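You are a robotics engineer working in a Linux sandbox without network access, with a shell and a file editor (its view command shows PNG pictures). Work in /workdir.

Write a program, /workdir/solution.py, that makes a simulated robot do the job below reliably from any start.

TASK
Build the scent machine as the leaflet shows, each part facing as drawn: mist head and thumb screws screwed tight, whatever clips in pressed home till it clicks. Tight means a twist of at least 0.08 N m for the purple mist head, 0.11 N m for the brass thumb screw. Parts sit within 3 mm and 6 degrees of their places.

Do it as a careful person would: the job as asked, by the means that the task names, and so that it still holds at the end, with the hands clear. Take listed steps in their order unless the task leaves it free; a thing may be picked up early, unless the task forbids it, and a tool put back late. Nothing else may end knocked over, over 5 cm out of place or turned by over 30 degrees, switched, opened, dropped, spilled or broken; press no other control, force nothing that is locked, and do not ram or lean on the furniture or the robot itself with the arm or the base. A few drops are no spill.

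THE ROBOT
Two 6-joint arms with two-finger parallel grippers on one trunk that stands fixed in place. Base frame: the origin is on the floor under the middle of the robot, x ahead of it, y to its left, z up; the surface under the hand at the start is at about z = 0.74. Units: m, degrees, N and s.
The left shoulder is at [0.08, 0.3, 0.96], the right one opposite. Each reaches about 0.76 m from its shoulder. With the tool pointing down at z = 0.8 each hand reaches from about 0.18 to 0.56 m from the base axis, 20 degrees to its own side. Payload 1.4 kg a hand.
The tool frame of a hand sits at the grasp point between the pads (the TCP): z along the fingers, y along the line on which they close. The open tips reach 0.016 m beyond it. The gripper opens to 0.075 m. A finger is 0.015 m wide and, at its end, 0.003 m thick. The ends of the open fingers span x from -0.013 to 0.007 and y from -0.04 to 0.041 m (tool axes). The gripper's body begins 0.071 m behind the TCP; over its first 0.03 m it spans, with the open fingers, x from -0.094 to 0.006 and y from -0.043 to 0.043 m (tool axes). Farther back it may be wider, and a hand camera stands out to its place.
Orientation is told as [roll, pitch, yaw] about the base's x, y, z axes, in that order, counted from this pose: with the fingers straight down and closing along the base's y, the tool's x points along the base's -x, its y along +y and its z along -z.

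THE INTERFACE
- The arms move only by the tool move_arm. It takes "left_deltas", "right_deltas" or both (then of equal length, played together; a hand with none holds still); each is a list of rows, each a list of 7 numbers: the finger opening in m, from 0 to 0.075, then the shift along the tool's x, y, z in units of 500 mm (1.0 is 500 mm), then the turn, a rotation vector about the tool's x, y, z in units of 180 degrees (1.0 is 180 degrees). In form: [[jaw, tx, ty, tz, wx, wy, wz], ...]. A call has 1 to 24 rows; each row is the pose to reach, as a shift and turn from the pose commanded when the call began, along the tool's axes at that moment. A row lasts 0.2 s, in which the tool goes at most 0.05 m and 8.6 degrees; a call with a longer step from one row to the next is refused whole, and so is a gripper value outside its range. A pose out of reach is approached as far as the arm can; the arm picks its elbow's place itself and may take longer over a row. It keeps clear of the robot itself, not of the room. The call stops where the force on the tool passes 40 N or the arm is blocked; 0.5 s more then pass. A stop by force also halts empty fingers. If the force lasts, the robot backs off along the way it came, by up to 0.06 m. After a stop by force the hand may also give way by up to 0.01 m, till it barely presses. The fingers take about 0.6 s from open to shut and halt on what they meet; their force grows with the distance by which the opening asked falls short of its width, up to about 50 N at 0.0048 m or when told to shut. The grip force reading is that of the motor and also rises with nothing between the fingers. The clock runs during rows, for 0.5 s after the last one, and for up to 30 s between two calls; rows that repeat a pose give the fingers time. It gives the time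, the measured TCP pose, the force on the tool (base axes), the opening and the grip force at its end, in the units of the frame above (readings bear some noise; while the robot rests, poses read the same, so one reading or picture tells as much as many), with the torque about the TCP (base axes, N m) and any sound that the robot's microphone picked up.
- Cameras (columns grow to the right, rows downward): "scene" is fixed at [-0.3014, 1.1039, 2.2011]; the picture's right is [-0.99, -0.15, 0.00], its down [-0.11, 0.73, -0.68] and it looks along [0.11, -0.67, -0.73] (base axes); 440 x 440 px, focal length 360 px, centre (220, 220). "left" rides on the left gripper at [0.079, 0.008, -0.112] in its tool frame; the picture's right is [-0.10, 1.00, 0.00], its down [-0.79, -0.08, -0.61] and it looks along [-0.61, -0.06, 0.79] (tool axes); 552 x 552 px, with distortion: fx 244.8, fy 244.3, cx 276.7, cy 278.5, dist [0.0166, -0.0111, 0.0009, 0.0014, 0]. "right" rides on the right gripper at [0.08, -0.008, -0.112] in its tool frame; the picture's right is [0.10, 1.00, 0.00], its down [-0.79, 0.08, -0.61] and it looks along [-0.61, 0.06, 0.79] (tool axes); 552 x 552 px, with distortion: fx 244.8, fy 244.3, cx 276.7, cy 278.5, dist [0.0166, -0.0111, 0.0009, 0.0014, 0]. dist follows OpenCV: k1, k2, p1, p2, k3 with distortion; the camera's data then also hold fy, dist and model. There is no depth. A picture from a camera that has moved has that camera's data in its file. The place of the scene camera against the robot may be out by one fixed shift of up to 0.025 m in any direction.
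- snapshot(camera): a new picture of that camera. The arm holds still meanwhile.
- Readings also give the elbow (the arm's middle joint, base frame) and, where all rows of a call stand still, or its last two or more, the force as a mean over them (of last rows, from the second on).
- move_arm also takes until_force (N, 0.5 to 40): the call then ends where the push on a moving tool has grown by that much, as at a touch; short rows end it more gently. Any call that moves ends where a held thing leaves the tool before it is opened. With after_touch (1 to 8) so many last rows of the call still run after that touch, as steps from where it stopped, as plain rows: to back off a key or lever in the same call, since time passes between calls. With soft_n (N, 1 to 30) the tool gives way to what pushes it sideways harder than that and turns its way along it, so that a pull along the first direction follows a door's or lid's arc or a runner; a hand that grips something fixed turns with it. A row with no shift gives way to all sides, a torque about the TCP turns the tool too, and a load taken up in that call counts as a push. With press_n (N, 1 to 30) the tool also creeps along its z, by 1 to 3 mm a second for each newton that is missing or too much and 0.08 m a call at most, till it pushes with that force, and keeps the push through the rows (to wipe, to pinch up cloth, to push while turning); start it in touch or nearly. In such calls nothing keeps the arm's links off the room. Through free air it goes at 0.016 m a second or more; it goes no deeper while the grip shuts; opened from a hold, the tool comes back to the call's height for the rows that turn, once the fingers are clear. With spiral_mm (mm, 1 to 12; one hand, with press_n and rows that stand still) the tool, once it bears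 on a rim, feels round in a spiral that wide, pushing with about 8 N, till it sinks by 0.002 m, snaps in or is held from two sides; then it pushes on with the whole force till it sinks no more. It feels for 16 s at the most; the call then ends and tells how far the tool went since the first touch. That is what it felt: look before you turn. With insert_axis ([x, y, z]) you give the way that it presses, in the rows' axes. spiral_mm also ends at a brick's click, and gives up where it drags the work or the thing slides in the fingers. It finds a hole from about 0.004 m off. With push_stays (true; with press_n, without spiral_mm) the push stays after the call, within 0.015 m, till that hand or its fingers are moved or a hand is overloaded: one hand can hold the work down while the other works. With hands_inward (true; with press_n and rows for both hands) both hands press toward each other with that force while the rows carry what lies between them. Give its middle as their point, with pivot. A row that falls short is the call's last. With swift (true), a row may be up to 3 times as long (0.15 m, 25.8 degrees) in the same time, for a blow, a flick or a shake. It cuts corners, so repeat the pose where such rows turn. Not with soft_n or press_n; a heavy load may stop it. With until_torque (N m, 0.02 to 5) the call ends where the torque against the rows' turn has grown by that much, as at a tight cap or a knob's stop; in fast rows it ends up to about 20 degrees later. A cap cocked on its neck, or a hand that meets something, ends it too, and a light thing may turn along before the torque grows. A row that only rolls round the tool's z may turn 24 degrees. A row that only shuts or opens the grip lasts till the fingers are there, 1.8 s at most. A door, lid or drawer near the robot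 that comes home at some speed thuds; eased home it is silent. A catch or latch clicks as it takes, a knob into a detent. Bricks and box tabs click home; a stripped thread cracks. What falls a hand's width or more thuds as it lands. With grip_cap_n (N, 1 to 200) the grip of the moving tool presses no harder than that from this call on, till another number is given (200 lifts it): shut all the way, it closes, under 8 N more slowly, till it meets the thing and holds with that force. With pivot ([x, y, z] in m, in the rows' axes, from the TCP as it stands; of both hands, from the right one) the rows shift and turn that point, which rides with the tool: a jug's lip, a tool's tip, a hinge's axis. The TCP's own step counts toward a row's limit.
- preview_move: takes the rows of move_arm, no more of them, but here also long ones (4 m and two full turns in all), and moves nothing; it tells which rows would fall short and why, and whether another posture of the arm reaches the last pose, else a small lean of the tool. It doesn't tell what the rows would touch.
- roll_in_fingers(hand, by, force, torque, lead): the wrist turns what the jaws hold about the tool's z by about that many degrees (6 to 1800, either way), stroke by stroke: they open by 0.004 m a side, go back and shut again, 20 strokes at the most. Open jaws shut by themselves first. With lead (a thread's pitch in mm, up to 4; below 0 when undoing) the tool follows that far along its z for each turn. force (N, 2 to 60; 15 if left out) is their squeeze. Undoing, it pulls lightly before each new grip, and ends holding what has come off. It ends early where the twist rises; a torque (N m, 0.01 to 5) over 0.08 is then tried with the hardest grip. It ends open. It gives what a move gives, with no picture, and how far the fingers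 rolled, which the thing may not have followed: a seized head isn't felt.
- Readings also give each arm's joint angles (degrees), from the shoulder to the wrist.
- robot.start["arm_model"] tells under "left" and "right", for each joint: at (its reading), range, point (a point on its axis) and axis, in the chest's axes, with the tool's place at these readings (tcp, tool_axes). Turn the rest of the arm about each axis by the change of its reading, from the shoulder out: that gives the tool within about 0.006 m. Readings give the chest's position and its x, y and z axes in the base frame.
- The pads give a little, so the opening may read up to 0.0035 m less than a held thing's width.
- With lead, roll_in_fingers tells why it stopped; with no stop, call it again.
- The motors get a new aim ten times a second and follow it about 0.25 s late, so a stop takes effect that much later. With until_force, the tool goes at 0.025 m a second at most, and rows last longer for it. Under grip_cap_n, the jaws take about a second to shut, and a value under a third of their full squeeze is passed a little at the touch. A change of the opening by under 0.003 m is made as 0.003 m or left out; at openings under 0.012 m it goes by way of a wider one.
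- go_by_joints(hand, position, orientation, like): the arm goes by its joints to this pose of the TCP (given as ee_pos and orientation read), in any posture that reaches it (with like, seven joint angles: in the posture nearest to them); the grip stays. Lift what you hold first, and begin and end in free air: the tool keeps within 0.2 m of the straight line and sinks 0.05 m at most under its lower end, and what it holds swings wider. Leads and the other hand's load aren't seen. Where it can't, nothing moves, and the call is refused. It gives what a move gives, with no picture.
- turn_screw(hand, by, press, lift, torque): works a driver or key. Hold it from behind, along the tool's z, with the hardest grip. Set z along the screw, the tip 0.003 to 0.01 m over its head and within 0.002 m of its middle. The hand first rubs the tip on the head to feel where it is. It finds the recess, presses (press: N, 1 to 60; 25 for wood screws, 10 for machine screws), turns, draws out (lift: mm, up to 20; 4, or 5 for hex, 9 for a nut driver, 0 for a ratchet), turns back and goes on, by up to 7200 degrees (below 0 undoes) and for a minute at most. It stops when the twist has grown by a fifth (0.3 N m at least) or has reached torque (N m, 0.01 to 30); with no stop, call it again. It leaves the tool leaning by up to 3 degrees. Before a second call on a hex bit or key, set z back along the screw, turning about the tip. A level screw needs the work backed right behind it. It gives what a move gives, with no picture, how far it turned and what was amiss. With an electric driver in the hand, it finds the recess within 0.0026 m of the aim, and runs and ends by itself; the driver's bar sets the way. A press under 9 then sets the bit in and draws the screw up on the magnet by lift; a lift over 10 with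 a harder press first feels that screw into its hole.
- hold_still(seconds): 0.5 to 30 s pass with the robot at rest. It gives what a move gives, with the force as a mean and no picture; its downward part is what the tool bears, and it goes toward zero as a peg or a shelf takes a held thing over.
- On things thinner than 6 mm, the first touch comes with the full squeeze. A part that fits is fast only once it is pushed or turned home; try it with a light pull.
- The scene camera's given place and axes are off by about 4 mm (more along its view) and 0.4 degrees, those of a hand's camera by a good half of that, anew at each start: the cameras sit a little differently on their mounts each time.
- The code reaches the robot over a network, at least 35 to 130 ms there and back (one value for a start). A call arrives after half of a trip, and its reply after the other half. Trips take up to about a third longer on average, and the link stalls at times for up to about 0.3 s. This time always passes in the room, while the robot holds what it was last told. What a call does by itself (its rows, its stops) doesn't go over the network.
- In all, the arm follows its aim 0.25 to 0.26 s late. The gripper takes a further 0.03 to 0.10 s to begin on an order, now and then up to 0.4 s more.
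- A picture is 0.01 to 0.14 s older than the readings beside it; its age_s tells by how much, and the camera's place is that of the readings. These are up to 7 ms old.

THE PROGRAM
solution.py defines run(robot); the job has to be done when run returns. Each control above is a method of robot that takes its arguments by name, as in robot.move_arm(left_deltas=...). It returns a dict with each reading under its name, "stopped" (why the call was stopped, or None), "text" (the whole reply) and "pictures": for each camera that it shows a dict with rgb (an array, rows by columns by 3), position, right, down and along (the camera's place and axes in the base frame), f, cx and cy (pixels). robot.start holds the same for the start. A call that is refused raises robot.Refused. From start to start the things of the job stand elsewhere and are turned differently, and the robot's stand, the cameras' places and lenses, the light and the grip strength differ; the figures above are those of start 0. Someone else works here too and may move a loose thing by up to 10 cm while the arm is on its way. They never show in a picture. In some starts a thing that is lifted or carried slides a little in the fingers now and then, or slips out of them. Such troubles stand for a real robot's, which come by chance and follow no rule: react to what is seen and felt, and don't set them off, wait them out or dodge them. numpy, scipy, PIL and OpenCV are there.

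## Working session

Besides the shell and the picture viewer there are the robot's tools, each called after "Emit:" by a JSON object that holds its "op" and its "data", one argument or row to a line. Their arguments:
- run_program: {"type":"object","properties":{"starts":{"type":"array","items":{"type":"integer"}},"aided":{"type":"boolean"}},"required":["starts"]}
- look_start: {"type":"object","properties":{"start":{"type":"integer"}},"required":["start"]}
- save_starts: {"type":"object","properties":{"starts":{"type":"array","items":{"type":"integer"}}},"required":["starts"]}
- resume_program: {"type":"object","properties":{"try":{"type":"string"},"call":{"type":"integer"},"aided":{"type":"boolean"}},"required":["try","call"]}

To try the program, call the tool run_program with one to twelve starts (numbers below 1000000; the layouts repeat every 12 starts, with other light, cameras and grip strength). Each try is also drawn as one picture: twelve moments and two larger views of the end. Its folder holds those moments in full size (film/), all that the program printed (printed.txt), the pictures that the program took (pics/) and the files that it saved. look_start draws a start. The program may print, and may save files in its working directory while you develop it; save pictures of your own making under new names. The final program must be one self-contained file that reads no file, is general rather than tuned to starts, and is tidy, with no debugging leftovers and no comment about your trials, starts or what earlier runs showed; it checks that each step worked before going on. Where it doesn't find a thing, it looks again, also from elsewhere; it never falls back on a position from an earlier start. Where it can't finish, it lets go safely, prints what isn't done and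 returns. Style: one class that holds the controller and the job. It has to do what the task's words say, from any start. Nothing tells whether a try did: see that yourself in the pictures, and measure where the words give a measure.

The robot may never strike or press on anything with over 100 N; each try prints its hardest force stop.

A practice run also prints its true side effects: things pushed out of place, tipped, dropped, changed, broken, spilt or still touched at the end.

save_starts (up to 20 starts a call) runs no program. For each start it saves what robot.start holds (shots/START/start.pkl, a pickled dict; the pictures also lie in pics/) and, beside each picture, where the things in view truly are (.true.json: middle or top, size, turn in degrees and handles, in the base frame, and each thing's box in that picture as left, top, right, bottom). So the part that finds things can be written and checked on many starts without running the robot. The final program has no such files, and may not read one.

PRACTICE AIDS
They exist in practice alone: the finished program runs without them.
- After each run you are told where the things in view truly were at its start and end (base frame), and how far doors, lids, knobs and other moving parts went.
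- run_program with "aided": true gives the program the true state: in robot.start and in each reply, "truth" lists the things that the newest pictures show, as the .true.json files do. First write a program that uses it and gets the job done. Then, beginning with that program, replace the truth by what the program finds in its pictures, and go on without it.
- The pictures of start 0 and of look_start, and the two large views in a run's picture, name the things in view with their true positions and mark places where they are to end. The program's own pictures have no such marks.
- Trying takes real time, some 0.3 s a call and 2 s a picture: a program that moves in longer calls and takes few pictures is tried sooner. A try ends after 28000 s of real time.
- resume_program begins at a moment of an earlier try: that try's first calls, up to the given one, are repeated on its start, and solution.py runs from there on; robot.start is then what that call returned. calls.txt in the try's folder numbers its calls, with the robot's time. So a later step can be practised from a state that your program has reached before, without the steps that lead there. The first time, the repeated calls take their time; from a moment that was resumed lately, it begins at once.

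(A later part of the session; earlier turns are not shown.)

View /workdir/pics/m.png

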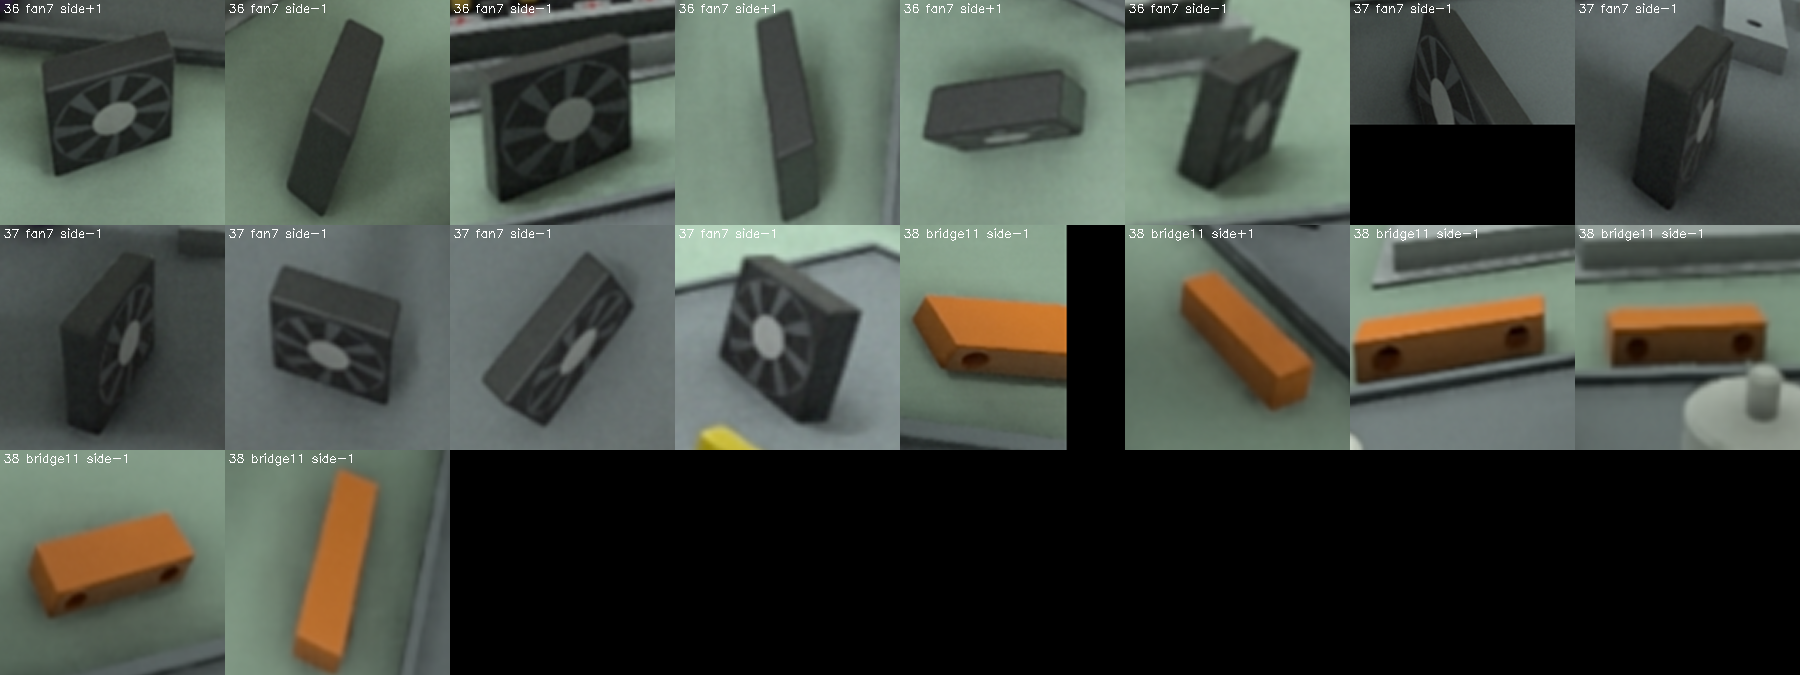

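```bash
cd /workdir && cat src/a_geom.py src/b_shapes.py
```

```text
"""Builds the scent machine with two arms, guided by the hand cameras.

Lengths are in mm and angles in degrees, in the robot's base axes with the table top at z = 0.
Poses are 4x4 matrices; most helpers also take stacks of them.
"""
from functools import lru_cache, partial
from itertools import islice
from types import SimpleNamespace

import cv2
import numpy as np
from numpy.linalg import inv, norm
from scipy.ndimage import distance_transform_edt
from scipy.optimize import least_squares
from scipy.spatial.transform import Rotation

# ---------------------------------------------------------------- rigid motions


def at(x=0.0, y=0.0, z=0.0):
    """A pure shift."""
    p = np.stack(np.broadcast_arrays(x, y, z), -1)
    T = np.zeros(p.shape[:-1] + (4, 4)) + np.eye(4)
    T[..., :3, 3] = p
    return T


def about(axis, degrees):
    """A pure turn about the x, y or z axis."""
    a, k = np.radians(degrees), "xyz".index(axis)
    i, j = (k + 1) % 3, (k + 2) % 3
    T = np.zeros(np.shape(a) + (4, 4)) + np.eye(4)
    T[..., i, i] = T[..., j, j] = np.cos(a)
    T[..., j, i], T[..., i, j] = np.sin(a), -np.sin(a)
    return T


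def apply(T, points):
    return points @ np.swapaxes(T[..., :3, :3], -1, -2) + T[..., None, :3, 3]


def nudged(T, step):
    """T shifted by step[:3] and turned about its own origin by the rotation vector step[3:]."""
    step = np.asarray(step, float)
    turn = Rotation.from_rotvec(step[..., 3:].reshape(-1, 3), degrees=True).as_matrix()
    out = at(*np.moveaxis(T[..., :3, 3] + step[..., :3], -1, 0))
    out[..., :3, :3] = turn.reshape(step.shape[:-1] + (3, 3)) @ T[..., :3, :3]
    return out


def step_between(A, B):
    """The step with which nudged() takes A to B."""
    turn = B[..., :3, :3] @ np.swapaxes(A[..., :3, :3], -1, -2)
    w = Rotation.from_matrix(turn.reshape(-1, 3, 3)).as_rotvec(degrees=True)
    return np.concatenate([B[..., :3, 3] - A[..., :3, 3], w.reshape(turn.shape[:-1])], -1)


def apart(A, B):
    """Distance and angle between two poses."""
    step = step_between(A, B)
    return norm(step[..., :3], axis=-1), norm(step[..., 3:], axis=-1)


def unit(v):
    return v / (norm(v, axis=-1, keepdims=True) + 1e-12)


def slope(v):
    """The angle of a unit vector from straight up."""
    return np.degrees(np.arccos(np.clip(v[..., 2], -1, 1)))


def levelled(T, z):
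    """T set upright at the height z."""
    return at(T[0, 3], T[1, 3], z) @ about("z", np.degrees(np.arctan2(T[1, 0], T[0, 0])))


def spread(shift, turn):
    """A pose covariance from standard deviations (numbers, or one for each axis)."""
    return np.diag(np.r_[np.ones(3) * shift, np.ones(3) * turn] ** 2)


def carried(cov, T):
    """A pose covariance in the axes that T leads to."""
    R = np.kron(np.eye(2), T[:3, :3])
    return R @ cov @ R.T


# ---------------------------------------------------------------- the arms

SIDE = {"left": 1.0, "right": -1.0}
OTHER = {"left": "right", "right": "left"}
TABLE_HEIGHT = 740.0
DOWN = about("y", 180)
JOINT_MIN = np.array([-148.0, -88, 26, -87, 3, -117])
JOINT_MAX = np.array([173.0, 118, 175, 87, 177, 117])
SHOULDER_X, SHOULDER_Y, SHOULDER_Z, SHOULDER_OUT = 60.0, 300.0, 220.0, 20.0
UPPER_ARM, FOREARM, FOREARM_RISE, WRIST = 264.0, 245.0, 60.0, 74.0
WRIST_TO_TCP = np.array([44.0, 0.0, 166.3])


def forward(hand, q):
    """The tool pose for six joint angles."""
    s = SIDE[hand]
    q1, q2, q3, q4, q5, q6 = np.moveaxis(np.asarray(q, float), -1, 0)
    return (at(SHOULDER_X, s * SHOULDER_Y, SHOULDER_Z) @ about("z", -s * q1) @ at(SHOULDER_OUT)
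            @ about("y", q2) @ at(z=UPPER_ARM) @ about("y", q3 - 90) @ at(FOREARM, 0, FOREARM_RISE)
            @ about("y", q4 - 90) @ at(z=-WRIST) @ about("x", s * (q5 - 90)) @ about("z", s * q6)
            @ DOWN @ at(*WRIST_TO_TCP))


def inverse(hand, T, least_bend=0.0):
    """Joint angles for a tool pose, and the room left to the limits (below 0: out of reach)."""
    s, R = SIDE[hand], T[..., :3, :3]
    wrist = T[..., :3, 3] - R @ WRIST_TO_TCP - [SHOULDER_X, s * SHOULDER_Y, SHOULDER_Z]
    heading = np.arctan2(wrist[..., 1], wrist[..., 0])
    c, n = np.cos(heading), np.sin(heading)

    def in_arm_plane(v):
        return v[..., 0] * c + v[..., 1] * n, v[..., 1] * c - v[..., 0] * n, v[..., 2]

    out, left, up = in_arm_plane(R[..., 2])
    roll, pitch = np.arcsin(np.clip(left, -1, 1)), np.arctan2(-out, -up)
    cp, sp = np.cos(pitch), np.sin(pitch)
    out, left, up = in_arm_plane(-R[..., 0])
    spin = np.arctan2(left * np.cos(roll) + (out * sp + up * cp) * np.sin(roll), out * cp - up * sp)
    reach = np.hypot(wrist[..., 0], wrist[..., 1]) - SHOULDER_OUT + WRIST * sp
    height = wrist[..., 2] + WRIST * cp
    lower, span = np.hypot(FOREARM, FOREARM_RISE), np.hypot(reach, height)
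    bend = np.arccos(np.clip((span ** 2 - UPPER_ARM ** 2 - lower ** 2) / (2 * UPPER_ARM * lower),
                             -1, np.cos(np.radians(least_bend))))
    q2 = np.arctan2(reach, height) - np.arctan2(lower * np.sin(bend), UPPER_ARM + lower * np.cos(bend))
    q3 = bend + np.arctan2(FOREARM_RISE, FOREARM)
    q = np.degrees(np.stack([-s * heading, q2, q3, pitch + np.pi - q2 - q3, np.pi / 2 + s * roll, s * spin], -1))
    return q, np.minimum(np.minimum(q - JOINT_MIN, JOINT_MAX - q).min(-1), UPPER_ARM + lower - span)


def nearest_joints(hand, T):
    """Joint angles within the limits that bring the tool to T, or near it with the elbow still bent."""
    return np.clip(inverse(hand, T, 14)[0], JOINT_MIN, JOINT_MAX)


def joint_errors(errors, q):
    """What the joint readings miss: an offset each, and the give of the arm under its own weight."""
    upper = np.sin(np.radians(q[..., 1]))
    lower = np.sin(np.radians(q[..., 1] + q[..., 2] - 10))
    tool = np.sin(np.radians(q[..., 1] + q[..., 2] + q[..., 3]))
    load = np.stack([upper + 0.6 * lower + 0.25 * tool, lower + 0.4 * tool, tool], -1)
    out = errors[:6] + 0 * q
    out[..., 1:4] += errors[6:9] * load
    return out


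def true_pose(hand, errors, q):
    """Where the tool truly is. errors: 6 joint offsets, 3 gives, the arm's shift, the fingers' nudge."""
    return at(*errors[9:12]) @ forward(hand, q + joint_errors(errors, q)) @ nudged(np.eye(4), errors[12:])


def joints_for(hand, errors, T):
    """The joint readings at which the tool is truly at T, and the room left to the limits."""
    q, room = inverse(hand, at(*-errors[9:12]) @ T @ inv(nudged(np.eye(4), errors[12:])))
    q = q - joint_errors(errors, q - errors[:6])
    return q, np.minimum(room, np.minimum(q - JOINT_MIN, JOINT_MAX - q).min(-1))


# ---------------------------------------------------------------- solids made of convex pieces


def prism(low, high, colour, sharp=True, rims=True):
    """A convex piece between two rings of corners, both counter-clockwise seen from the second."""
    return SimpleNamespace(corners=np.array([low, high], float), colour=colour, sharp=sharp, rims=rims, depth=0)


def rectangle(x0, x1, y0, y1, z):
    return [(x0, y0, z), (x1, y0, z), (x1, y1, z), (x0, y1, z)]


def box(length, width, z0, z1, colour, x=0.0, y=0.0):
    sides = x - length / 2, x + length / 2, y - width / 2, y + width / 2
    return prism(rectangle(*sides, z0), rectangle(*sides, z1), colour)


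def cylinder(diameter, z0, z1, colour, x=0.0, y=0.0, top=None):
    a = np.radians(np.arange(0, 360, 18) + 9)
    rings = [np.c_[x + 0.504 * d * np.cos(a), y + 0.504 * d * np.sin(a), 0 * a + z]
             for d, z in ((diameter, z0), (top or diameter, z1))]
    return prism(*rings, colour, sharp=False)


def disc(diameter, z, colour, x=0.0, y=0.0):
    """A round mark or hole on an upper face."""
    return cylinder(diameter, z - 0.8, z + 0.1, colour, x, y)


def patch(length, width, z, colour, x=0.0, y=0.0):
    """A square-cornered mark or pocket on an upper face."""
    return box(length, width, z - 0.8, z + 0.1, colour, x, y)


def pocket(mark, depth):
    """Makes a mark the mouth of a pocket."""
    mark.depth = depth
    return mark


def placed(T, pieces):
    return [prism(*apply(T, p.corners), p.colour, p.sharp, p.rims) for p in pieces]


def solid(pieces, spacing=1.5):
    """Bounding planes and edge samples of a union of convex pieces."""
    planes, edges, count, faces = [], [], 0, 2 + max(piece.corners.shape[1] for piece in pieces)
    for piece in pieces:
        low, high = piece.corners
        n = len(low)
        ring, on = np.arange(n), (np.arange(n) + 1) % n
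        side = unit(np.cross(low[on] - low, high - low))
        up = np.tile(unit(np.cross(low[1] - low[0], low[2] - low[1])), (n, 1))
        normals = np.r_[side, up[:1], -up[:1]]
        planes.append(np.resize(np.c_[normals, (normals * np.r_[low, high[:1], low[:1]]).sum(1)], (faces, 4)))
        kinds = [(on, on + n, side, side[on], (piece.sharp, False))]
        if piece.rims:
            kinds += [(ring, on, side, -up, (True, True)), (ring + n, on + n, side, up, (True, True))]
        edges += [np.c_[a + count, b + count, n1, n2, np.tile(flags, (n, 1))] for a, b, n1, n2, flags in kinds]
        count += 2 * n
    corners, edges = np.concatenate([p.corners.reshape(-1, 3) for p in pieces]), np.concatenate(edges)
    length = norm(corners[edges[:, 1].astype(int)] - corners[edges[:, 0].astype(int)], axis=1)
    repeats = np.ceil(length / spacing).astype(int) * (length > 1 - 0.4 * edges[:, 9])
    share = np.concatenate([(np.arange(k) + 0.5) / k for k in repeats if k])
    edges, length = np.repeat(edges, repeats, 0), np.repeat(length / np.maximum(repeats, 1), repeats)
    ends = edges[:, :2].astype(int)
    along = corners[ends[:, 1]] - corners[ends[:, 0]]
    points = corners[ends[:, 0]] + share[:, None] * along
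    centres = np.array([p.corners.mean((0, 1)) for p in pieces])
    shape = SimpleNamespace(pieces=pieces, planes=np.array(planes), corners=corners, centres=centres,
                            radii=np.array([norm(p.corners - c, axis=2).max() for p, c in zip(pieces, centres)]),
                            radius=norm(corners, axis=1).max(), templates=None)
    keep = depth_in(shape, points) < 0.3
    shape.points, shape.tangents, shape.lengths = points[keep], unit(along[keep]), length[keep]
    shape.normals, shape.sharp = edges[keep, 2:8].reshape(-1, 2, 3), edges[keep, 8] > 0
    shape.ends, shape.share = ends[keep], share[keep]  #DBG
    return shape


def depth_in(shape, points):
    """How deep each point lies in a solid; below 0 it is at least that far outside."""
    flat = points.reshape(-1, 3)
    depth = [(planes[:, 3] - flat @ planes[:, :3].T).min(1) for planes in shape.planes]
    return np.max(depth, 0).reshape(points.shape[:-1])


def cast(shape, origins, rays):
    """How far each ray runs till it enters a solid, and which piece it meets there."""
    origins = np.broadcast_to(origins, rays.shape)
    along = rays @ shape.centres.T - (rays * origins).sum(1)[:, None]
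    away = (shape.centres ** 2).sum(1) - 2 * origins @ shape.centres.T + (origins ** 2).sum(1)[:, None]
    i, k = np.nonzero(away - along ** 2 < shape.radii ** 2)
    planes = shape.planes[k]
    gap = planes[..., 3] - 0.05 - np.einsum("ijk,ik->ij", planes[..., :3], origins[i])
    rate = np.einsum("ijk,ik->ij", planes[..., :3], rays[i]) + 1e-12
    enter = np.where(rate < 0, gap / rate, 0).max(1)
    hit = enter < np.where(rate > 0, gap / rate, np.inf).min(1)
    run = np.full(along.shape, np.inf)
    run[i[hit], k[hit]] = enter[hit]
    return run.min(1), run.argmin(1)


def skin(pieces, spacing):
    """Points strewn over the faces of some pieces."""
    points = []
    for piece in pieces:
        low, high = piece.corners
        rings = list(np.linspace(low, high, int(norm(high - low, axis=1).max() / spacing) + 2))
        for cap in piece.corners if piece.rims else ():
            rings += list(np.linspace(cap, cap * 0 + cap.mean(0), int(norm(cap.std(0)) / spacing) + 2)[1:])
        for ring in rings:
            for a, b in zip(ring, np.roll(ring, -1, 0)):
                points += list(np.linspace(a, b, int(norm(b - a) / spacing) + 1, endpoint=False))
    points = np.array(points)
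    return points[np.unique(np.round(points / (0.6 * spacing)), axis=0, return_index=True)[1]]


# ---------------------------------------------------------------- the kit and the gripper

DECK, TRAY_FLOOR = 16.0, 6.0
SCREW_POSTS = (-34, 48), (96, -48)


def chassis_pieces():
    pieces = [box(230, 135, 0, 3, "grey"), box(217, 122, 3, DECK, "grey"),
              pocket(patch(37, 37, DECK, "grey", 68, 25), 13), pocket(disc(28, DECK, "grey", -12, 18), 13),
              pocket(patch(41, 13, DECK, "grey", -8, -22), 13), pocket(patch(41, 9, DECK, "grey", -8, -46), 13),
              pocket(patch(51, 3.4, DECK, None, 66, -20), 13),
              cylinder(12, DECK, 73, "grey", 45, -47), cylinder(6, 73, 88, "grey", 45, -47),
              cylinder(12, DECK, 46, "grey", 22, 18), cylinder(6, 46, 53.3, "grey", 22, 18)]
    for x, y in SCREW_POSTS:
        pieces += [cylinder(13, DECK, 76, "grey", x, y), disc(5.3, 76, None, x, y)]
    for s in (-1, 1):
        pieces += [box(2.8, 97.5, DECK, 28.5, "black", -75 + 27.4 * s),
                   pocket(cylinder(8.5, DECK, 29.5, "black", -75, 53.5 * s), 8),
                   pocket(cylinder(6, 29.5, 37.6, "black", -75, 53.5 * s), 16)]
        pieces += [box(5.7, width, DECK, 23.3, "black", -75 + 19 * s, y)
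                   for y, width in ((-47.4, 2.7), (-25.5, 9.8), (0, 9.8), (25.5, 9.8), (47.4, 2.7))]
    return pieces


def tray_pieces(fittings):
    pieces = [box(260, 280, 0, 6, "grey")]
    for s in (-1, 1):
        pieces += [box(260, 3.5, 6, 10, "grey", 0, 138.25 * s), box(3.5, 273, 6, 10, "grey", 128.25 * s)]
    if not fittings:
        return pieces + [box(66, 122, 6, 11, "grey", -83, -70)] + [
            pocket(patch(52.4, 10.3, 11, "grey", -83, y), 2) for y in (-115, -85, -55, -25)]
    for x, length, width, top, slot in ((-85, 56, 26, 18, (41.5, 13.5)), (0, 56, 22, 18, (41.5, 9.5)),
                                        (85, 64, 18, 17, (51.5, 3.9))):
        pieces += [box(length, width, 6, top, "grey", x, -100), pocket(patch(*slot, top, None, x, -100), 10)]
    return pieces + [box(80, 24, 6, 20, "grey", 50, -30), disc(6, 20, None, 24, -30), disc(6, 20, None, 76, -30),
                     box(26, 26, 6, 46, "grey", 0, 100), disc(7, 46, None, 0, 100)]


def cover_pieces():
    holes = [(6.3, x, y) for x, y in SCREW_POSTS] + [(8, 45, -47), (12.8, 68, 25)]
    return [box(224, 129, 0, 76, "white"), box(59, 14.7, 76, 95, "wood", -2, -5)] + [
        disc(d, 76, None, x, y) for d, x, y in holes]


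UPRIGHT = about("x", 90)  # stands flat pieces on edge, their upper faces toward -y
SHAPES = {
    "parts tray": solid(tray_pieces(False), 3),
    "fittings tray": solid(tray_pieces(True), 3),
    "chassis": solid(chassis_pieces(), 2),
    "cover": solid(cover_pieces(), 2),
    "leaflet": solid([prism(rectangle(-210, 210, -96.5, -93, 0), rectangle(-210, 210, 38, 41.5, 265), "white")], 4),
    "strap": solid([box(16, 120, -5, 5, "red")] + [cylinder(6.4, -5.1, 5.1, None, 0, y) for y in (-53.5, 53.5)]),
    "cell": solid(placed(about("y", 90), [cylinder(14.5, -25, 9, "blue"), cylinder(14.5, 9, 24.2, "white")])),
    "mist head": solid([cylinder(29.6, -23.7, 11.7, "purple"), cylinder(9.6, 11.7, 23.7, "purple"),
                        cylinder(19, -23.8, -23, None)]),
    "card": solid(placed(UPRIGHT, [box(50, 38, -1.2, 1.2, "green"), box(16, 12, 1.2, 9, "black", -10, 2),
                                   box(10, 10, 1.2, 6, "black", 12, 6)]
                         + [box(2.7, 7.5, -1.3, 1.3, "gold", x, -15) for x in range(-20, 21, 5)])),
    "bridge": solid([box(50, 14, -7, 7, "orange")]),
    "bottle": solid([box(35, 35, -22.5, 12.5, "brown"), cylinder(17.5, 12.5, 23, "brown"), disc(8.5, 23, "brown")]),
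    "filter": solid([box(40, 8, -20, 20, "yellow"), box(33, 8.2, -16.5, 16.5, "white")]),
    "screw": solid([cylinder(4.8, -12, 1, "brass"), cylinder(20, 1, 12, "brass")]),
    "fan": solid(placed(UPRIGHT, [box(40, 40, -6, 6, "black"), cylinder(14, -6.1, 6.1, "grey")])),
    "wheel": solid([cylinder(22, -7, 7, "black")]),
    "pump": solid([cylinder(27, -25, 0, "grey"), cylinder(27, 0, 17, "white"), cylinder(6, 17, 25, "white")]),
    "tube": solid([cylinder(5.6, -23.5, 15, "white"), cylinder(14, 15, 23.5, "white")]),
    "nozzle": solid([cylinder(22, -9.5, 1.5, None), cylinder(22, 1.5, 9.5, "white", top=10), disc(5, 9.5, "black")]),
}
# The ways in which each part can rest square on a flat top, the usual one first.
RESTING = {kind: about("x", [0, 90, 180]) for kind in ("mist head", "bottle", "screw", "pump", "tube", "nozzle")} | {
    "strap": about("y", [0, 90]), "cell": about("y", [0, 90, 270]), "card": about("x", [90, 270, 0]),
    "bridge": about("x", [0]), "filter": about("x", [0, 90]), "fan": about("x", [0, 90]), "wheel": about("x", [0, 90])}
COVER_TO_TRAY = at(y=-69)  # the kit comes with the cover on the back half of the parts tray
LANDMARKS = ("chassis", "parts tray", "fittings tray")

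# Sections through a finger, from the tip back: z, the span in x, and the span in y beyond half the opening.
FINGER = [(16, -4.5, 6.1, 0, 2.7), (5.6, -15.7, 5.7, 0.25, 5), (-8.4, -27.9, 4.9, 0.9, 8),
          (-28.4, -46.4, 5.2, 2.4, 16), (-50.4, -77.2, 4.9, 3.5, 25.4), (-58, -98, 5, 3.5, 28), (-72, -98, 5, 0, 28)]


def finger_pieces(jaw, sections=len(FINGER)):
    pieces = []
    for s in (-1, 1):
        rings = np.array([rectangle(x0, x1, *sorted((s * (jaw / 2 + y0), s * (jaw / 2 + y1))), z)
                          for z, x0, x1, y0, y1 in FINGER[:sections]])
        pieces += [prism(rings[0] - [0, 0, 0.9], rings[0], None)]
        pieces += [prism(back, front, None, rims=False) for front, back in zip(rings, rings[1:])]
    return pieces


HAND_BODY = [box(102, 88, -104, -70, None, -44), cylinder(70, -205, -104, None, -44),
             box(34, 44, -140, -98, None, 82), box(80, 30, -150, -122, None, 30)]


JAW_OPEN = 75.0
```

```bash
cd /workdir && cat src/c_vision.py src/d_search.py
```

```text
# ---------------------------------------------------------------- seeing

EDGE_NOISE = 0.6  # pixels, for one of many neighbouring edge samples


def project(view, points):
    """Pixels and depths of points in a view."""
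    local = (points - view.T[:3, 3]) @ view.T[:3, :3]
    depth = np.maximum(local[..., 2], 1.0)
    return local[..., :2] / depth[..., None] * view.focal + view.centre, depth


def pixel_index(image, pixels):
    rows, columns = image.shape
    return (np.clip(pixels[..., 1] + 0.5, 0, rows - 1).astype("i4") * columns
            + np.clip(pixels[..., 0] + 0.5, 0, columns - 1).astype("i4"))


def pick_pixels(image, pixels):
    """The values of an image at the nearest pixels, taken from its border beyond it."""
    return image.take(pixel_index(image, pixels))


def in_sight(view, points, things):
    """Which points are inside the picture and hidden neither by the gripper nor by these things."""
    clear = pick_pixels(view.free, project(view, points)[0]) > 0
    eye = view.T[:3, 3]
    for thing in things:
        i = np.flatnonzero(clear)
        rays, middle = points[i] - eye, thing.T[:3, 3] - eye
        distance = norm(rays, axis=1)
        rays /= distance[:, None]
        near = middle @ middle - (rays @ middle) ** 2 < thing.shape.radius ** 2
        if near.any():
            run = cast(thing.shape, apply(inv(thing.T), eye[None])[0], rays[near] @ thing.T[:3, :3])[0]
            clear[i[near]] = run > distance[near] - 3
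    return clear


def visible_edges(view, shape, T, others):
    """The edge samples of a solid that a view shows, and which way is outward at its outline."""
    eye = apply(inv(T), view.T[None, :3, 3])[0]
    rays = shape.points - eye
    facing = np.einsum("ijk,ik->ij", shape.normals, rays) < 0
    i = np.flatnonzero((facing[:, 0] != facing[:, 1]) | facing[:, 0] & shape.sharp)
    i = i[in_sight(view, apply(T, shape.points[i]), others)]
    i = i[cast(shape, eye, unit(rays[i]))[0] > norm(rays[i], axis=1) - 1]
    return i, facing[i, 0] != facing[i, 1]


def match_edges(view, pixels, normals, reach):
    """How far along its normal each sample finds an edge in the picture, and how clear that is."""
    steps = np.arange(-reach - 1, reach + 1.1, 0.5)
    across = normals[:, None, ::-1] * [0.8, -0.8]
    lines = pixels[:, None] + steps[:, None] * normals[:, None]
    profile = sum(cv2.remap(view.image, (lines + k * across).astype("f4"), None, cv2.INTER_CUBIC) / 192
                  for k in (-1, 0, 1))
    change = norm(profile[:, 2:] - profile[:, :-2], axis=2)
    peaks = (change[:, 1:-1] >= change[:, :-2]) & (change[:, 1:-1] > change[:, 2:])
    merit = peaks * np.sqrt(change[:, 1:-1]) * np.exp(-(steps[2:-2] / reach) ** 2)
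    best = merit.argmax(1)
    a, b, c = (change[np.arange(len(best)), best + k] for k in range(3))
    offset = steps[best + 2] + 0.25 * (a - c) / np.minimum(a - 2 * b + c, -1e-6)
    return offset, (merit.max(1) > 0) * np.clip((b - 4) / 12, 0, 1)


def edge_terms(view, shape, T, samples, pivot, reach, shift=0.0):
    """For edge samples: how a nudge about the pivot moves them in the picture, and where they should be."""
    i, outline = samples
    points, R = apply(T, shape.points[i]), T[:3, :3]
    pixels, depth = project(view, points)
    rays = points - view.T[:3, 3]
    sideways = unit(np.cross(rays, shape.tangents[i] @ R.T))
    sideways *= np.where((sideways * (shape.normals[i].sum(1) @ R.T)).sum(1) < 0, -1, 1)[:, None]
    flat = (sideways @ view.T[:3, :3])[:, :2]
    rate = sideways * (view.focal[0] / depth / (norm(flat, axis=1) + 1e-6))[:, None]
    offset, clarity = match_edges(view, pixels + shift, unit(flat), reach)
    size = shape.lengths[i] * view.focal[0] / depth * norm(np.cross(unit(rays), shape.tangents[i] @ R.T), axis=1)
    rates = np.c_[rate, np.radians(np.cross(points - pivot, rate)), outline, unit(flat)]
    return rates, offset, clarity, np.minimum(size / 2, 1)


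def fit_edges(pairs, T, cov, reaches=(3, 2, 2, 1.5, 1.5), prior=None, slack=0.01):
    """Moves the pose T till the edges fixed to it match the pictures.

    pairs holds (view, solid, its pose in T, things that may hide it). The pose is drawn toward
    prior (T if none) with the covariance cov. One more unknown takes up the blur that makes
    outlines seem wider or narrower, and each pair may slide in its picture by about slack pixels.
    Gives the pose, its covariance, the share of the edges that were found, and their number.
    """
    prior, slides = T if prior is None else prior, np.zeros((len(pairs), 2))
    stiffness = np.diag(np.r_[np.zeros(6), 1 / 0.2 ** 2, np.full(slides.size, 1 / slack ** 2)])
    stiffness[:6, :6] = inv(cov)
    result = SimpleNamespace(T=T, cov=cov, support=0.0, count=0.0, information=np.zeros((6, 6)))
    for k, reach in enumerate(reaches):
        if k % 3 == 0:
            seen = [visible_edges(view, shape, T @ place, others) for view, shape, place, others in pairs]
        terms = []
        for n, (view, shape, place, _) in enumerate(pairs):
            if len(seen[n][0]):
                rates, *rest = edge_terms(view, shape, T @ place, seen[n], T[:3, 3], reach, slides[n])
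                terms.append([np.c_[rates[:, :7], np.kron(np.eye(len(pairs))[n], rates[:, 7:])], *rest])
        if not terms:
            return result
        J, offset, clarity, size = map(np.concatenate, zip(*terms))
        pull, step = stiffness @ np.r_[step_between(T, prior), 0, -slides.ravel()], np.zeros(len(stiffness))
        for scale in (reach / 2, reach / 3, reach / 4):
            weight = clarity * size / (1 + ((offset - J @ step) / scale) ** 2) / EDGE_NOISE ** 2
            H = J.T @ (J * weight[:, None]) + stiffness
            step = np.linalg.solve(H, J.T @ (weight * offset) + pull)
        T, slides = nudged(T, step[:6]), slides + step[7:].reshape(-1, 2)
    found = np.sqrt(clarity) * (np.abs(offset - J @ step) < 0.8)
    result.T, result.cov, result.count = T, inv(H)[:6, :6], size.sum()
    result.support = (found * size).sum() / (size.sum() + 5)
    result.information = inv(result.cov) - stiffness[:6, :6]
    return result


TABLE_COLOUR = np.array([112.0, 138.0, 117.0])
# Each colour after white balance on the table: hue (None: neutral), its tolerance, ranges of saturation and value.
COLOURS = {
    None: (0, 0, 2, 2, 9, 9),
    "table": (131, 40, 0.11, 0.34, 0.2, 0.9),
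    "grey": (None, 0, -1, 0.27, 0.15, 0.8),
    "white": (None, 0, -1, 0.2, 0.52, 9),
    "black": (None, 0, -1, 0.4, 0.001, 0.27),
    "blue": (222, 18, 0.5, 2, 0.15, 9),
    "red": (356, 11, 0.5, 2, 0.2, 9),
    "green": (138, 22, 0.42, 2, 0.12, 9),
    "gold": (70, 35, 0.4, 2, 0.2, 9),
    "yellow": (53, 6, 0.55, 2, 0.35, 9),
    "brass": (43, 9, 0.55, 2, 0.2, 9),
    "orange": (21, 9, 0.72, 2, 0.42, 9),
    "brown": (20, 12, 0.35, 2, 0.2, 0.55),
    "wood": (30, 14, 0.3, 9, 0.2, 9),
    "purple": (275, 20, 0.4, 2, 0.15, 9),
}
COLOUR_INDEX = {name: k for k, name in enumerate(COLOURS)}
CONFUSED = {"brass": ["brass", "yellow", "gold"], "brown": ["brown", "orange", "wood"]}
SURE, LIKELY = 1.0, 0.6  # merits of a fit
INNER, OUTER = 64, 48  # template points within and just around an outline


@lru_cache
def colour_table():
    """How well each RGB value, cut to 6 bits a channel, fits each colour."""
    rgb = (np.indices((64, 64, 64)).reshape(3, -1, 1).transpose(1, 2, 0) + 0.5) / 64
    h, s, v = cv2.cvtColor(rgb.astype("f4"), cv2.COLOR_RGB2HSV)[:, 0].T

    def ramp(x):
        return np.clip(x + 0.5, 0, 1)

    red, green, blue = rgb[:, 0].T
    neutral = ramp((0.1 - (green - (red + blue) / 2) / np.maximum(v, 0.3)) / 0.06)
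    fits = []
    for name, (hue, wide, s0, s1, v0, v1) in COLOURS.items():
        soft = 0.9 if name in ("white", "black") else 0.35
        fits.append((neutral if hue is None else ramp((wide - np.abs((h - hue + 180) % 360 - 180)) / (wide / 2 + 1)))
                    * ramp((s - s0) / (0.04 + 0.2 * abs(s0))) * ramp((s1 - s) / (0.04 + 0.2 * s1))
                    * ramp(np.log(v / v0) / soft) * ramp(np.log(v1 / v) / soft))
    return np.stack(fits, 1).astype("f4")


def table_gain(rgb):
    """The channel gains that give the table its usual colour, or None where too little of it shows."""
    pixels = cv2.blur(rgb[:330], (5, 5))[::4, ::4].reshape(-1, 3) + 1.0
    tint = np.log(pixels[:, ::2] / pixels[:, 1:2]) - np.log(TABLE_COLOUR[::2] / TABLE_COLOUR[1])
    fits = (np.abs(tint.mean(1)) < 0.1) & (np.abs(tint).max(1) < 0.22) & (pixels[:, 1] > 70)
    if fits.sum() < 1200:
        return None
    fits &= norm(tint - np.median(tint[fits], 0), axis=1) < 0.07
    return TABLE_COLOUR / np.median(pixels[fits], 0) if fits.sum() > 600 else None


def make_view(picture, gain, T):
    """An undistorted, white-balanced picture with the pose of its camera."""
    K = np.array([[picture["f"], 0, picture["cx"]], [0, picture["fy"], picture["cy"]], [0, 0, 1]])
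    size = picture["rgb"].shape[1], int(0.635 * len(picture["rgb"]))  # the gripper's body fills the rest
    lens = cv2.initUndistortRectifyMap(K, np.array(picture["dist"]), None, K, size, cv2.CV_32FC2)[0]
    image = cv2.remap((picture["rgb"] * gain).astype("f4"), lens, None, cv2.INTER_CUBIC)
    image = cv2.GaussianBlur(image, (0, 0), 0.5)
    bits = np.clip(cv2.GaussianBlur(image, (0, 0), 0.5) / 4, 0, 63).astype("i4")
    free = np.zeros(size[::-1], "u1")
    free[6:-6, 6:-6] = 1
    return SimpleNamespace(image=(64 * image).astype("i2"), codes=bits[..., 0] << 12 | bits[..., 1] << 6 | bits[..., 2],
                           free=free, T=T, focal=K[[0, 1], [0, 1]], centre=K[:2, 2])


def outline_mask(view, pieces, T, margin):
    """The pixels that some pieces cover, widened by a margin."""
    mask = np.zeros_like(view.free)
    for piece in pieces:
        corners = piece.corners.reshape(-1, 3)
        pixels, depth = project(view, apply(T, corners))
        if depth.min() < 15 < depth.max():
            pixels, depth = project(view, apply(T, np.linspace(corners[:, None], corners, 20).reshape(-1, 3)))
        if depth.max() > 15:
            cv2.fillConvexPoly(mask, cv2.convexHull(np.round(pixels[depth > 15]).astype("i4")), 1)
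    return cv2.dilate(mask, np.ones((2 * margin + 1,) * 2))


def without(view, things, colours=COLOURS):
    """A copy of a view in which the pieces of these things that have these colours are blotted out."""
    free = view.free.copy()
    for thing in things:
        free[outline_mask(view, [p for p in thing.shape.pieces if p.colour in colours], thing.T, 2) > 0] = 0
    return SimpleNamespace(**dict(vars(view), free=free))


@lru_cache
def directions(count=160):
    """Unit vectors spread evenly over the sphere."""
    z, a = 1 - (2 * np.arange(count) + 1) / count, np.arange(count) * np.pi * (3 - 5 ** 0.5)
    return np.c_[np.sqrt(1 - z * z) * np.cos(a), np.sqrt(1 - z * z) * np.sin(a), z]


def templates(shape):
    """For each viewing direction: points within the solid's outline and just around it, with their colours."""
    if shape.templates is None:
        colours = np.array([COLOUR_INDEX[p.colour] for p in shape.pieces])
        pitch, points, labels = 0.7 + shape.radius / 45, [], []
        for d in directions():
            axes = np.linalg.svd(d[None])[2][1:]
            flat = shape.corners @ axes.T
            a, b = np.meshgrid(*(np.arange(lo - 3 * pitch, hi + 3 * pitch, pitch)
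                                 for lo, hi in zip(flat.min(0), flat.max(0))))
            origins = np.c_[a.ravel(), b.ravel()] @ axes + d * shape.radius
            run, piece = cast(shape, origins, -d + 0 * origins)
            hit = np.isfinite(run)
            gap, (row, column) = distance_transform_edt(~hit.reshape(a.shape), return_indices=True)
            nearest = (row * a.shape[1] + column).ravel()
            usable = colours[piece[nearest]] > 0
            usable |= ~usable.any()
            sets = np.flatnonzero(hit & usable), np.flatnonzero(~hit & (gap.ravel() < 2.9) & (usable | ~hit))
            k = np.concatenate([s[np.linspace(0, len(s) - 1, n).astype(int)] for s, n in zip(sets, (INNER, OUTER))])
            points.append(origins[k] - d * run[nearest[k], None])
            labels.append(colours[piece[nearest[k]]])
        shape.templates = np.array(points), np.array(labels)
    return shape.templates


def main_colour(shape):
    return next(piece.colour for piece in shape.pieces if piece.colour not in (None, "grey"))


def colour_middle(shape):
    points, labels = templates(shape)
    return points[:, :INNER][labels[:, :INNER] == COLOUR_INDEX[main_colour(shape)]].mean(0)


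def likeness(views, shape, T, others=None):
    """How well a solid at each pose explains the colours: 1 if they fill its outline and end there."""
    points, labels = templates(shape)
    total, weights = 0.0, 0.05
    for view in views:
        toward = np.einsum("nij,ni->nj", T[:, :3, :3], view.T[:3, 3] - T[:, :3, 3])
        k = (toward @ directions().T).argmax(1)
        world = apply(T, points[k])
        flat = pixel_index(view.free, project(view, world)[0])
        clear = view.free.take(flat)
        if others is not None:
            clear = in_sight(view, world.reshape(-1, 3), others).reshape(flat.shape)
        fits = colour_table().take(view.codes.take(flat) * len(COLOURS) + labels[k]) * clear
        inner, outer = clear[:, :INNER].sum(1), clear[:, INNER:].sum(1)
        weight = inner / INNER * 200 / np.maximum(norm(toward, axis=1), 150)
        total += weight * (fits[:, :INNER].sum(1) / (inner + 2) - fits[:, INNER:].sum(1) / (outer + 2))
        weights += weight
    return total / weights


def climb(score, T, sigma, rng, rounds=8, tries=40):
    """Improves each pose by random trials that narrow from round to round; gives poses and scores."""
    for scale in np.geomspace(1, 0.2, rounds):
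        steps = rng.normal(size=(len(T), tries, 6)) * sigma * scale
        steps[:, 0] = 0
        scores = score(nudged(T[:, None], steps).reshape(-1, 4, 4)).reshape(len(T), tries)
        best = np.take_along_axis(steps, np.argsort(-scores)[:, :4, None], 1)
        T = nudged(T, np.average(best, 1, [4, 2, 1, 1]))
    return T, score(T)


def calibrate(errors, sightings, mounts):
    """Fits the arms' errors and the landmarks' places to all sightings of landmarks; gives the errors."""
    marks = list({id(s.thing): s.thing for s in sightings}.values())
    usual = np.r_[[2.0] * 6, [0.5] * 3, 4, 4, 6, [0.8] * 3, [0.15] * 3]
    stacks = []
    for k, hand in enumerate(SIDE):
        own = [s for s in sightings if s.hand == hand]
        if own:
            stacks.append((k, hand, np.array([s.q for s in own]), np.array([mounts[hand] @ s.seen for s in own]),
                           [[m is s.thing for m in marks].index(True) for s in own],
                           np.array([np.linalg.cholesky(inv(s.cov)).T for s in own])))

    def places(x):
        return at(*x[36:].reshape(-1, 3).T[:2]) @ about("z", x[38::3])

    def misfit(x):
        parts = [x[:36] / np.tile(usual, 2)]
        for k, hand, q, seen, index, weight in stacks:
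            off = step_between(places(x)[index], true_pose(hand, x[18 * k:18 * k + 18], q) @ seen)
            off = np.einsum("nij,nj->ni", weight, off)
            parts.append((off / (1 + (off ** 2).sum(1, keepdims=True) / robust) ** 0.25).ravel())
        return np.concatenate(parts)

    robust = 25.0
    start = [[m.T[0, 3], m.T[1, 3], np.degrees(np.arctan2(m.T[1, 0], m.T[0, 0]))] for m in marks]
    x = least_squares(misfit, np.r_[errors["left"], errors["right"], np.ravel(start)], max_nfev=20).x
    for mark, T in zip(marks, places(x)):
        mark.T = T
    return {"left": x[:18], "right": x[18:36]}
```

```bash
cd /workdir && cat src/e_plan.py src/f_grasp.py src/m_class.py src/p_survey.py
```

```text
# ---------------------------------------------------------------- room for the gripper

MAP_CORNER, MAP_SIZE = np.array([150.0, -800.0]), (900, 1600)  # one cell a millimetre


def relief_of(things):
    """The height of the highest thing over each spot of the table."""
    relief = np.zeros(MAP_SIZE, "u1")
    for thing in things:
        layer, slices = np.zeros_like(relief), []
        for piece in thing.shape.pieces:
            rings = apply(thing.T, piece.corners)
            if np.ptp(rings[..., 2], axis=1).max() > 2 or norm(np.ptp(rings.mean(1), axis=0)[:2]) > 2:
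                rings = np.linspace(rings, np.roll(rings, 1, 1), 12)
                rings = np.linspace(rings[:, 0], rings[:, 1], 24)
            corners = rings.reshape(-1, 3)
            top = corners[:, 2].max()
            for z in top - 2 * np.unique((top - corners[:, 2]) // 2):
                slices.append((z, z - piece.depth, corners[corners[:, 2] > z - 2.01, :2]))
        for _, z, corners in sorted(slices, key=lambda s: s[0]):
            outline = cv2.convexHull(np.round(8 * (corners - MAP_CORNER)[:, ::-1]).astype("i4"))
            cv2.fillConvexPoly(layer, outline, int(np.clip(round(z), 0, 255)), shift=3)
        relief = np.maximum(relief, layer)
    return relief


def widened(relief, radius):
    """A relief whose heights reach that much farther sideways, or less far if the radius is below 0."""
    kernel = cv2.getStructuringElement(cv2.MORPH_ELLIPSE, (2 * abs(radius) + 1,) * 2)
    return (cv2.dilate if radius > 0 else cv2.erode)(relief, kernel)


def height(relief, points):
    k = np.clip(points[..., :2] - MAP_CORNER + 0.5, 0, np.subtract(MAP_SIZE, 1)).astype(np.intp)
    return relief[k[..., 0], k[..., 1]]


def gap_over(relief, points):
    """How far the lowest of each set of points stays above a relief."""
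    return (points[..., 2] - height(relief, points)).min(-1)


@lru_cache
def hull_points(kind):
    return skin(SHAPES[kind].pieces, min(SHAPES[kind].radius / 3.5, 14))


def unrest(ground, kind, T):
    """By how much a part at each pose would hover over the ground or stick in it."""
    points = apply(T, hull_points(kind))
    return np.maximum(gap_over(ground.wide, points) - 1.5, 0) + np.maximum(-gap_over(ground.narrow, points) - 1.5, 0)


@lru_cache
def hand_skin():
    """Points on the shut gripper, near its tips and farther back; a fourth number tells which finger each is on."""
    tips, shanks = finger_pieces(0, 3), finger_pieces(0)
    near = skin(tips, 3.5)
    far = skin([piece for piece in shanks if piece.corners[..., 2].max() < -8], 9)
    body = skin(HAND_BODY, 16)
    return (np.c_[near, np.where(near[:, 1] < 0, -1, 1)],
            np.r_[np.c_[far, np.sign(far[:, 1])], np.c_[body, np.zeros(len(body))]])


def hand_points(jaw):
    """The two sets of points on the gripper, for an opening or for each of several."""
    half = np.asarray(jaw, float)[..., None, None] / 2
    return [points[:, :3] + points[:, 3:] * half * [0, 1, 0] for points in hand_skin()]


def crowding(room, T, jaw):
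    """A price for how tightly the gripper is hemmed in at each pose; infinite where it collides."""
    price, left, jaw = np.zeros(len(T)), np.arange(len(T)), np.broadcast_to(jaw, len(T))
    near, far = (apply(T, points) for points in hand_points(jaw))
    for fine, coarse, cost in ((6, 12, 0.5), (3, 8, 1.5), (1, 5, np.inf)):
        left = left[(gap_over(room[fine], near[left]) < 0.5) | (gap_over(room[coarse], far[left]) < coarse / 2)]
        price[left] = cost
    return price


def stepped(A, B, shift, turn):
    """Poses along the straight way from A to B, at most that far and that many degrees apart."""
    distance, angle = apart(A, B)
    count = int(max(distance / shift, angle / turn)) + 1
    return nudged(A, np.outer(np.arange(1, count + 1) / count, step_between(A, B)))


def thinned(path, shift, turn):
    """As few poses of a dense path as keep the steps within these limits."""
    distance, angle = apart(path[:-1], path[1:])
    progress = np.r_[0, np.cumsum(np.maximum(distance / shift, angle / turn))]
    marks = np.linspace(0, progress[-1], int(progress[-1]) + 2)[1:]
    k = np.clip(np.searchsorted(progress, marks), 1, len(path) - 1)
    share = (marks - progress[k - 1]) / np.maximum(progress[k] - progress[k - 1], 1e-9)
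    return nudged(path[k - 1], share[:, None] * step_between(path[k - 1], path[k]))


# ---------------------------------------------------------------- the leaflet, and ways to hold its parts


def step_of(kind, x, y, z, depth, push, drop=0.0, twist=0.0):
    """A part's place on the chassis. It goes in by depth and takes that push; it may be let go drop above."""
    return SimpleNamespace(kind=kind, place=at(x, y, z), depth=depth, push=push, drop=drop, twist=twist)


STEPS = [step_of("cell", -74.9, y, 23.2, 12.5, 20, drop=4) for y in (-38.25, 38.25, -12.75, 12.75)] + [
    step_of("card", 66, -20, 23, 13, 20),
    step_of("strap", -75, 0, 35.4, 8, 20),
    step_of("fan", -8, -22, 24, 12, 20),
    step_of("filter", -8, -46, 24, 12, 20),
    step_of("bottle", 68, 25, 27, 12, 20),
    step_of("pump", -12, 18, 29, 12, 20),
    step_of("tube", 68, 25, 35, 39, 10),
    step_of("bridge", 5, 18, 54, 8, 20),
    step_of("mist head", 68, 25, 64, 19, 10, twist=0.08),
    step_of("cover", 0, 0, 3, 16, 20),
    step_of("screw", *SCREW_POSTS[0], 79, 13, 8, twist=0.11),
    step_of("screw", *SCREW_POSTS[1], 79, 13, 8, twist=0.11),
    step_of("wheel", 45, -47, 88, 9, 20),
    step_of("nozzle", 68, 25, 90.5, 9, 20),
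]
ROUND, HALF_TURN = about("z", np.arange(0, 360, 15)), about("z", [0, 180])
EITHER_WAY = np.r_[HALF_TURN, HALF_TURN @ about("x", 180)]
# The turns that leave a part looking the same.
SYMMETRY = {kind: ROUND for kind in ("pump", "tube", "mist head", "screw", "wheel", "nozzle")} | {
    "cell": about("x", np.arange(0, 360, 15)), "strap": EITHER_WAY, "filter": EITHER_WAY, "fan": EITHER_WAY,
    "bottle": ROUND[::6], "bridge": HALF_TURN, "card": ROUND[:1], "cover": ROUND[:1], "chassis": ROUND[:1]}
# Where a part may be pinched: the closing axis, the width, the point between the pads, and a price.
PINCHES = {
    "cell": [("y", 14.5, (x, 0, 0), abs(x) / 8) for x in (-14, 0, 14)],
    "card": [("y", 2.4, (x, 0, 13), abs(x) / 20) for x in (0, -12)] + [("x", 50, (0, 0, z), 1) for z in (4, 13)],
    "strap": [("x", 16, (0, y, 1), abs(y) / 30) for y in (-25, 0, 25)] + [("z", 10, (0, 0, 0), 1)],
    "fan": [("y", 12, (0, 0, 13), 0), ("x", 40, (0, 0, 12), 0.2), ("x", 40, (0, 0, -12), 0.2)],
    "filter": [("y", 8, (0, 0, 13), 0), ("x", 40, (0, 0, 12), 0.2), ("x", 40, (0, 0, -12), 0.2)],
    "bottle": [("y", 36, (0, 0, 3), 0)],
    "pump": [("y", 27, (0, 0, 8), 0)],
    "tube": [("y", 14, (0, 0, 19.5), 0), ("y", 5.6, (0, 0, 0), 1)],
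    "bridge": [("y", 14, (x, 0, 0), abs(x) / 30) for x in (-14, 0, 14)]
              + [("z", 14, (x, 0, 0), 0.3) for x in (-16, 0, 16)] + [("x", 50, (0, 0, 0), 0.5)],
    "mist head": [("y", 30, (0, 0, 2), 0), ("y", 30, (0, 0, -13), 0.3)],
    "screw": [("y", 20, (0, 0, 7), 0), ("y", 4.8, (0, 0, -6), 1)],
    "wheel": [("y", 22, (0, 0, 1), 0)],
    "nozzle": [("y", 22, (0, 0, -3), 0)],
    "cover": [("y", 14.7, (-2, -5, 87), 0), ("x", 59, (-2, -5, 87), 0.5)],
    "chassis": [],
}
HEAVY = "chassis", "cover"
APPROACH = 28.0  # the last stretch to a part runs along the fingers
PAD = -1.5  # the middle of the pads in the tool's x


@lru_cache
def grasps_of(kind):
    """The ways to pinch a part: tool poses in the part's axes, with their widths and prices."""
    frames = [(at(*point) @ {"x": about("z", 90), "y": np.eye(4), "z": about("x", 90)}[axis], width, price)
              for axis, width, point, price in PINCHES[kind]]
    if kind == "chassis":
        frames = [(at(x, y, z) @ about("z", np.degrees(np.arctan2(y, x)) + skew), width, np.hypot(x, y) / 100)
                  for x, y, z, width in ((22, 18, 36, 12), (-34, 48, 60, 13), (45, -47, 58, 12))
                  for skew in range(0, 180, 30)]
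    poses, widths, prices = [], [], []
    for frame, width, price in frames:
        for depth, extra in ((2, 0), (7, 0.1), (11, 0.4), (13, 1.2)):
            T = (frame @ about("y", np.arange(0, 360, 15))[:, None] @ HALF_TURN @ at(-PAD, 0, -depth)).reshape(-1, 4, 4)
            near, far = hand_points(width + 3)
            T = T[depth_in(SHAPES[kind], apply(T, near[::2])).max(1) < -0.5]
            T = T[depth_in(SHAPES[kind], apply(T, far[far[:, 2] > -70][::2])).max(1) < -1.5]
            poses, widths, prices = poses + list(T), widths + [width] * len(T), prices + [price + extra] * len(T)
    return SimpleNamespace(poses=np.array(poses), widths=np.array(widths), prices=np.array(prices))


# ---------------------------------------------------------------- the controller and the job


# Poses for a first look, as x, y (to the hand's own side), z, yaw and pitch.
OVERVIEW = [(370, 470, 220, 10, 20), (470, 380, 200, 75, 10), (545, 320, 190, 0, 25), (380, 290, 235, 0, 15),
            (450, 280, 200, -75, 10), (500, 90, 200, -15, 22), (370, 120, 215, -25, 12), (420, 110, 170, -70, 30)]


def hand_pose(hand, x, y, z, yaw, pitch):
    return at(x, SIDE[hand] * y, z) @ about("z", SIDE[hand] * yaw) @ about("y", -pitch) @ DOWN


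def parking_pose(hand):
    return hand_pose(hand, 220, 430, 260, 20, 0)


def thing_of(kind, T=None, name=None):
    return SimpleNamespace(kind=kind, name=name or kind, shape=SHAPES[kind], T=T, place=None)


class Trouble(Exception):
    """A step did not work out."""


class ScentMachineBuilder:
    """Finds the parts with the hand cameras and puts the machine together."""

    def __init__(self, robot):
        self.robot, self.reading = robot, robot.start
        self.rng = np.random.default_rng(0)
        self.errors = {hand: np.zeros(18) for hand in SIDE}
        self.drift = {hand: np.eye(4) for hand in SIDE}  # what the last picture showed beyond the errors
        self.sag = {hand: np.zeros(6) for hand in SIDE}  # how far the joints give under a heavy load
        self.gain = {hand: np.ones(3) for hand in SIDE}
        self.aim = {hand: self.read_pose(hand) for hand in SIDE}  # the pose last commanded
        self.jaw = {hand: JAW_OPEN for hand in SIDE}
        self.mount = {}
        for hand in SIDE:
            picture = robot.start["pictures"][hand]
            camera = at(*(1000 * np.array(picture["position"]) - [0, 0, TABLE_HEIGHT]))
            axes = np.array([picture["right"], picture["down"], picture["along"]])
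            camera[:3, :3] = Rotation.from_matrix(axes.T).as_matrix()
            self.mount[hand] = inv(self.aim[hand]) @ camera
        self.held, self.parked, self.together = dict.fromkeys(SIDE), dict.fromkeys(SIDE, False), False
        self.things = {kind: thing_of(kind) for kind in ("chassis", "cover", "parts tray", "fittings tray", "leaflet")}
        self.views, self.table, self.last_room = [], None, (None, None)
        self.headroom = 55  # kept free everywhere while there are parts that have not been found

    # ------------------------------------------------------------ readings

    def read_pose(self, hand):
        T = at(*(1000 * np.array(self.reading[hand + "_ee_pos"]) - [0, 0, TABLE_HEIGHT]))
        T[:3, :3] = Rotation.from_euler("xyz", self.reading[hand + "_orientation"], degrees=True).as_matrix()
        return T @ DOWN

    def joints(self, hand):
        return inverse(hand, self.read_pose(hand))[0]

    def tool(self, hand):
        return self.drift[hand] @ true_pose(hand, self.errors[hand], self.joints(hand))

    def opening(self, hand):
        return 1000 * self.reading[hand + "_gripper_width"]

    # ------------------------------------------------------------ taking stock

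    def overview(self, lift):
        """Pictures of the whole table from well above it."""
        views = []
        for hand in SIDE:
            for x, y, z, yaw, pitch in OVERVIEW:
                self.travel(hand, hand_pose(hand, x, y, z + lift, yaw, pitch), JAW_OPEN)
                views.append(self.snap(hand))
        return views

    def sweep(self, spots, distance=175.0):
        """Close views of many spots on the table."""
        views = []
        for hand in sorted(SIDE, key=self.parked.get):
            for x, y in sorted((s for s in spots if (s[1] > 0) == (hand == "left")), key=lambda s: (abs(s[1]), s[0])):
                point = np.array([x, y, 10.0])
                if height(self.table, point) and height(self.room()[1], point) < 60:
                    near = [v for v in views if norm(v.point - point) < 200]
                    for view in self.look_at(point, [hand], near, distance):
                        view.point = point
                        views.append(view)
        return views

    def take_stock(self):
        """Finds the large things, calibrates the arms on them and finds the parts."""
        for hand in SIDE:
            self.parked[hand] = self.go_to(hand, parking_pose(hand))
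        views = self.overview(0)
        for hand in SIDE:
            self.fit_mount(hand, [view for view in views if view.hand == hand][::2])
        self.place_cameras(views)
        for view in views:
            self.mask_fingers(view)
        self.calibrate_arms(views)
        self.find_table(views)
        close = self.sweep([(x, y) for x in (375, 505, 635) for y in np.arange(-585, 600, 130)])
        self.views = views + close
```

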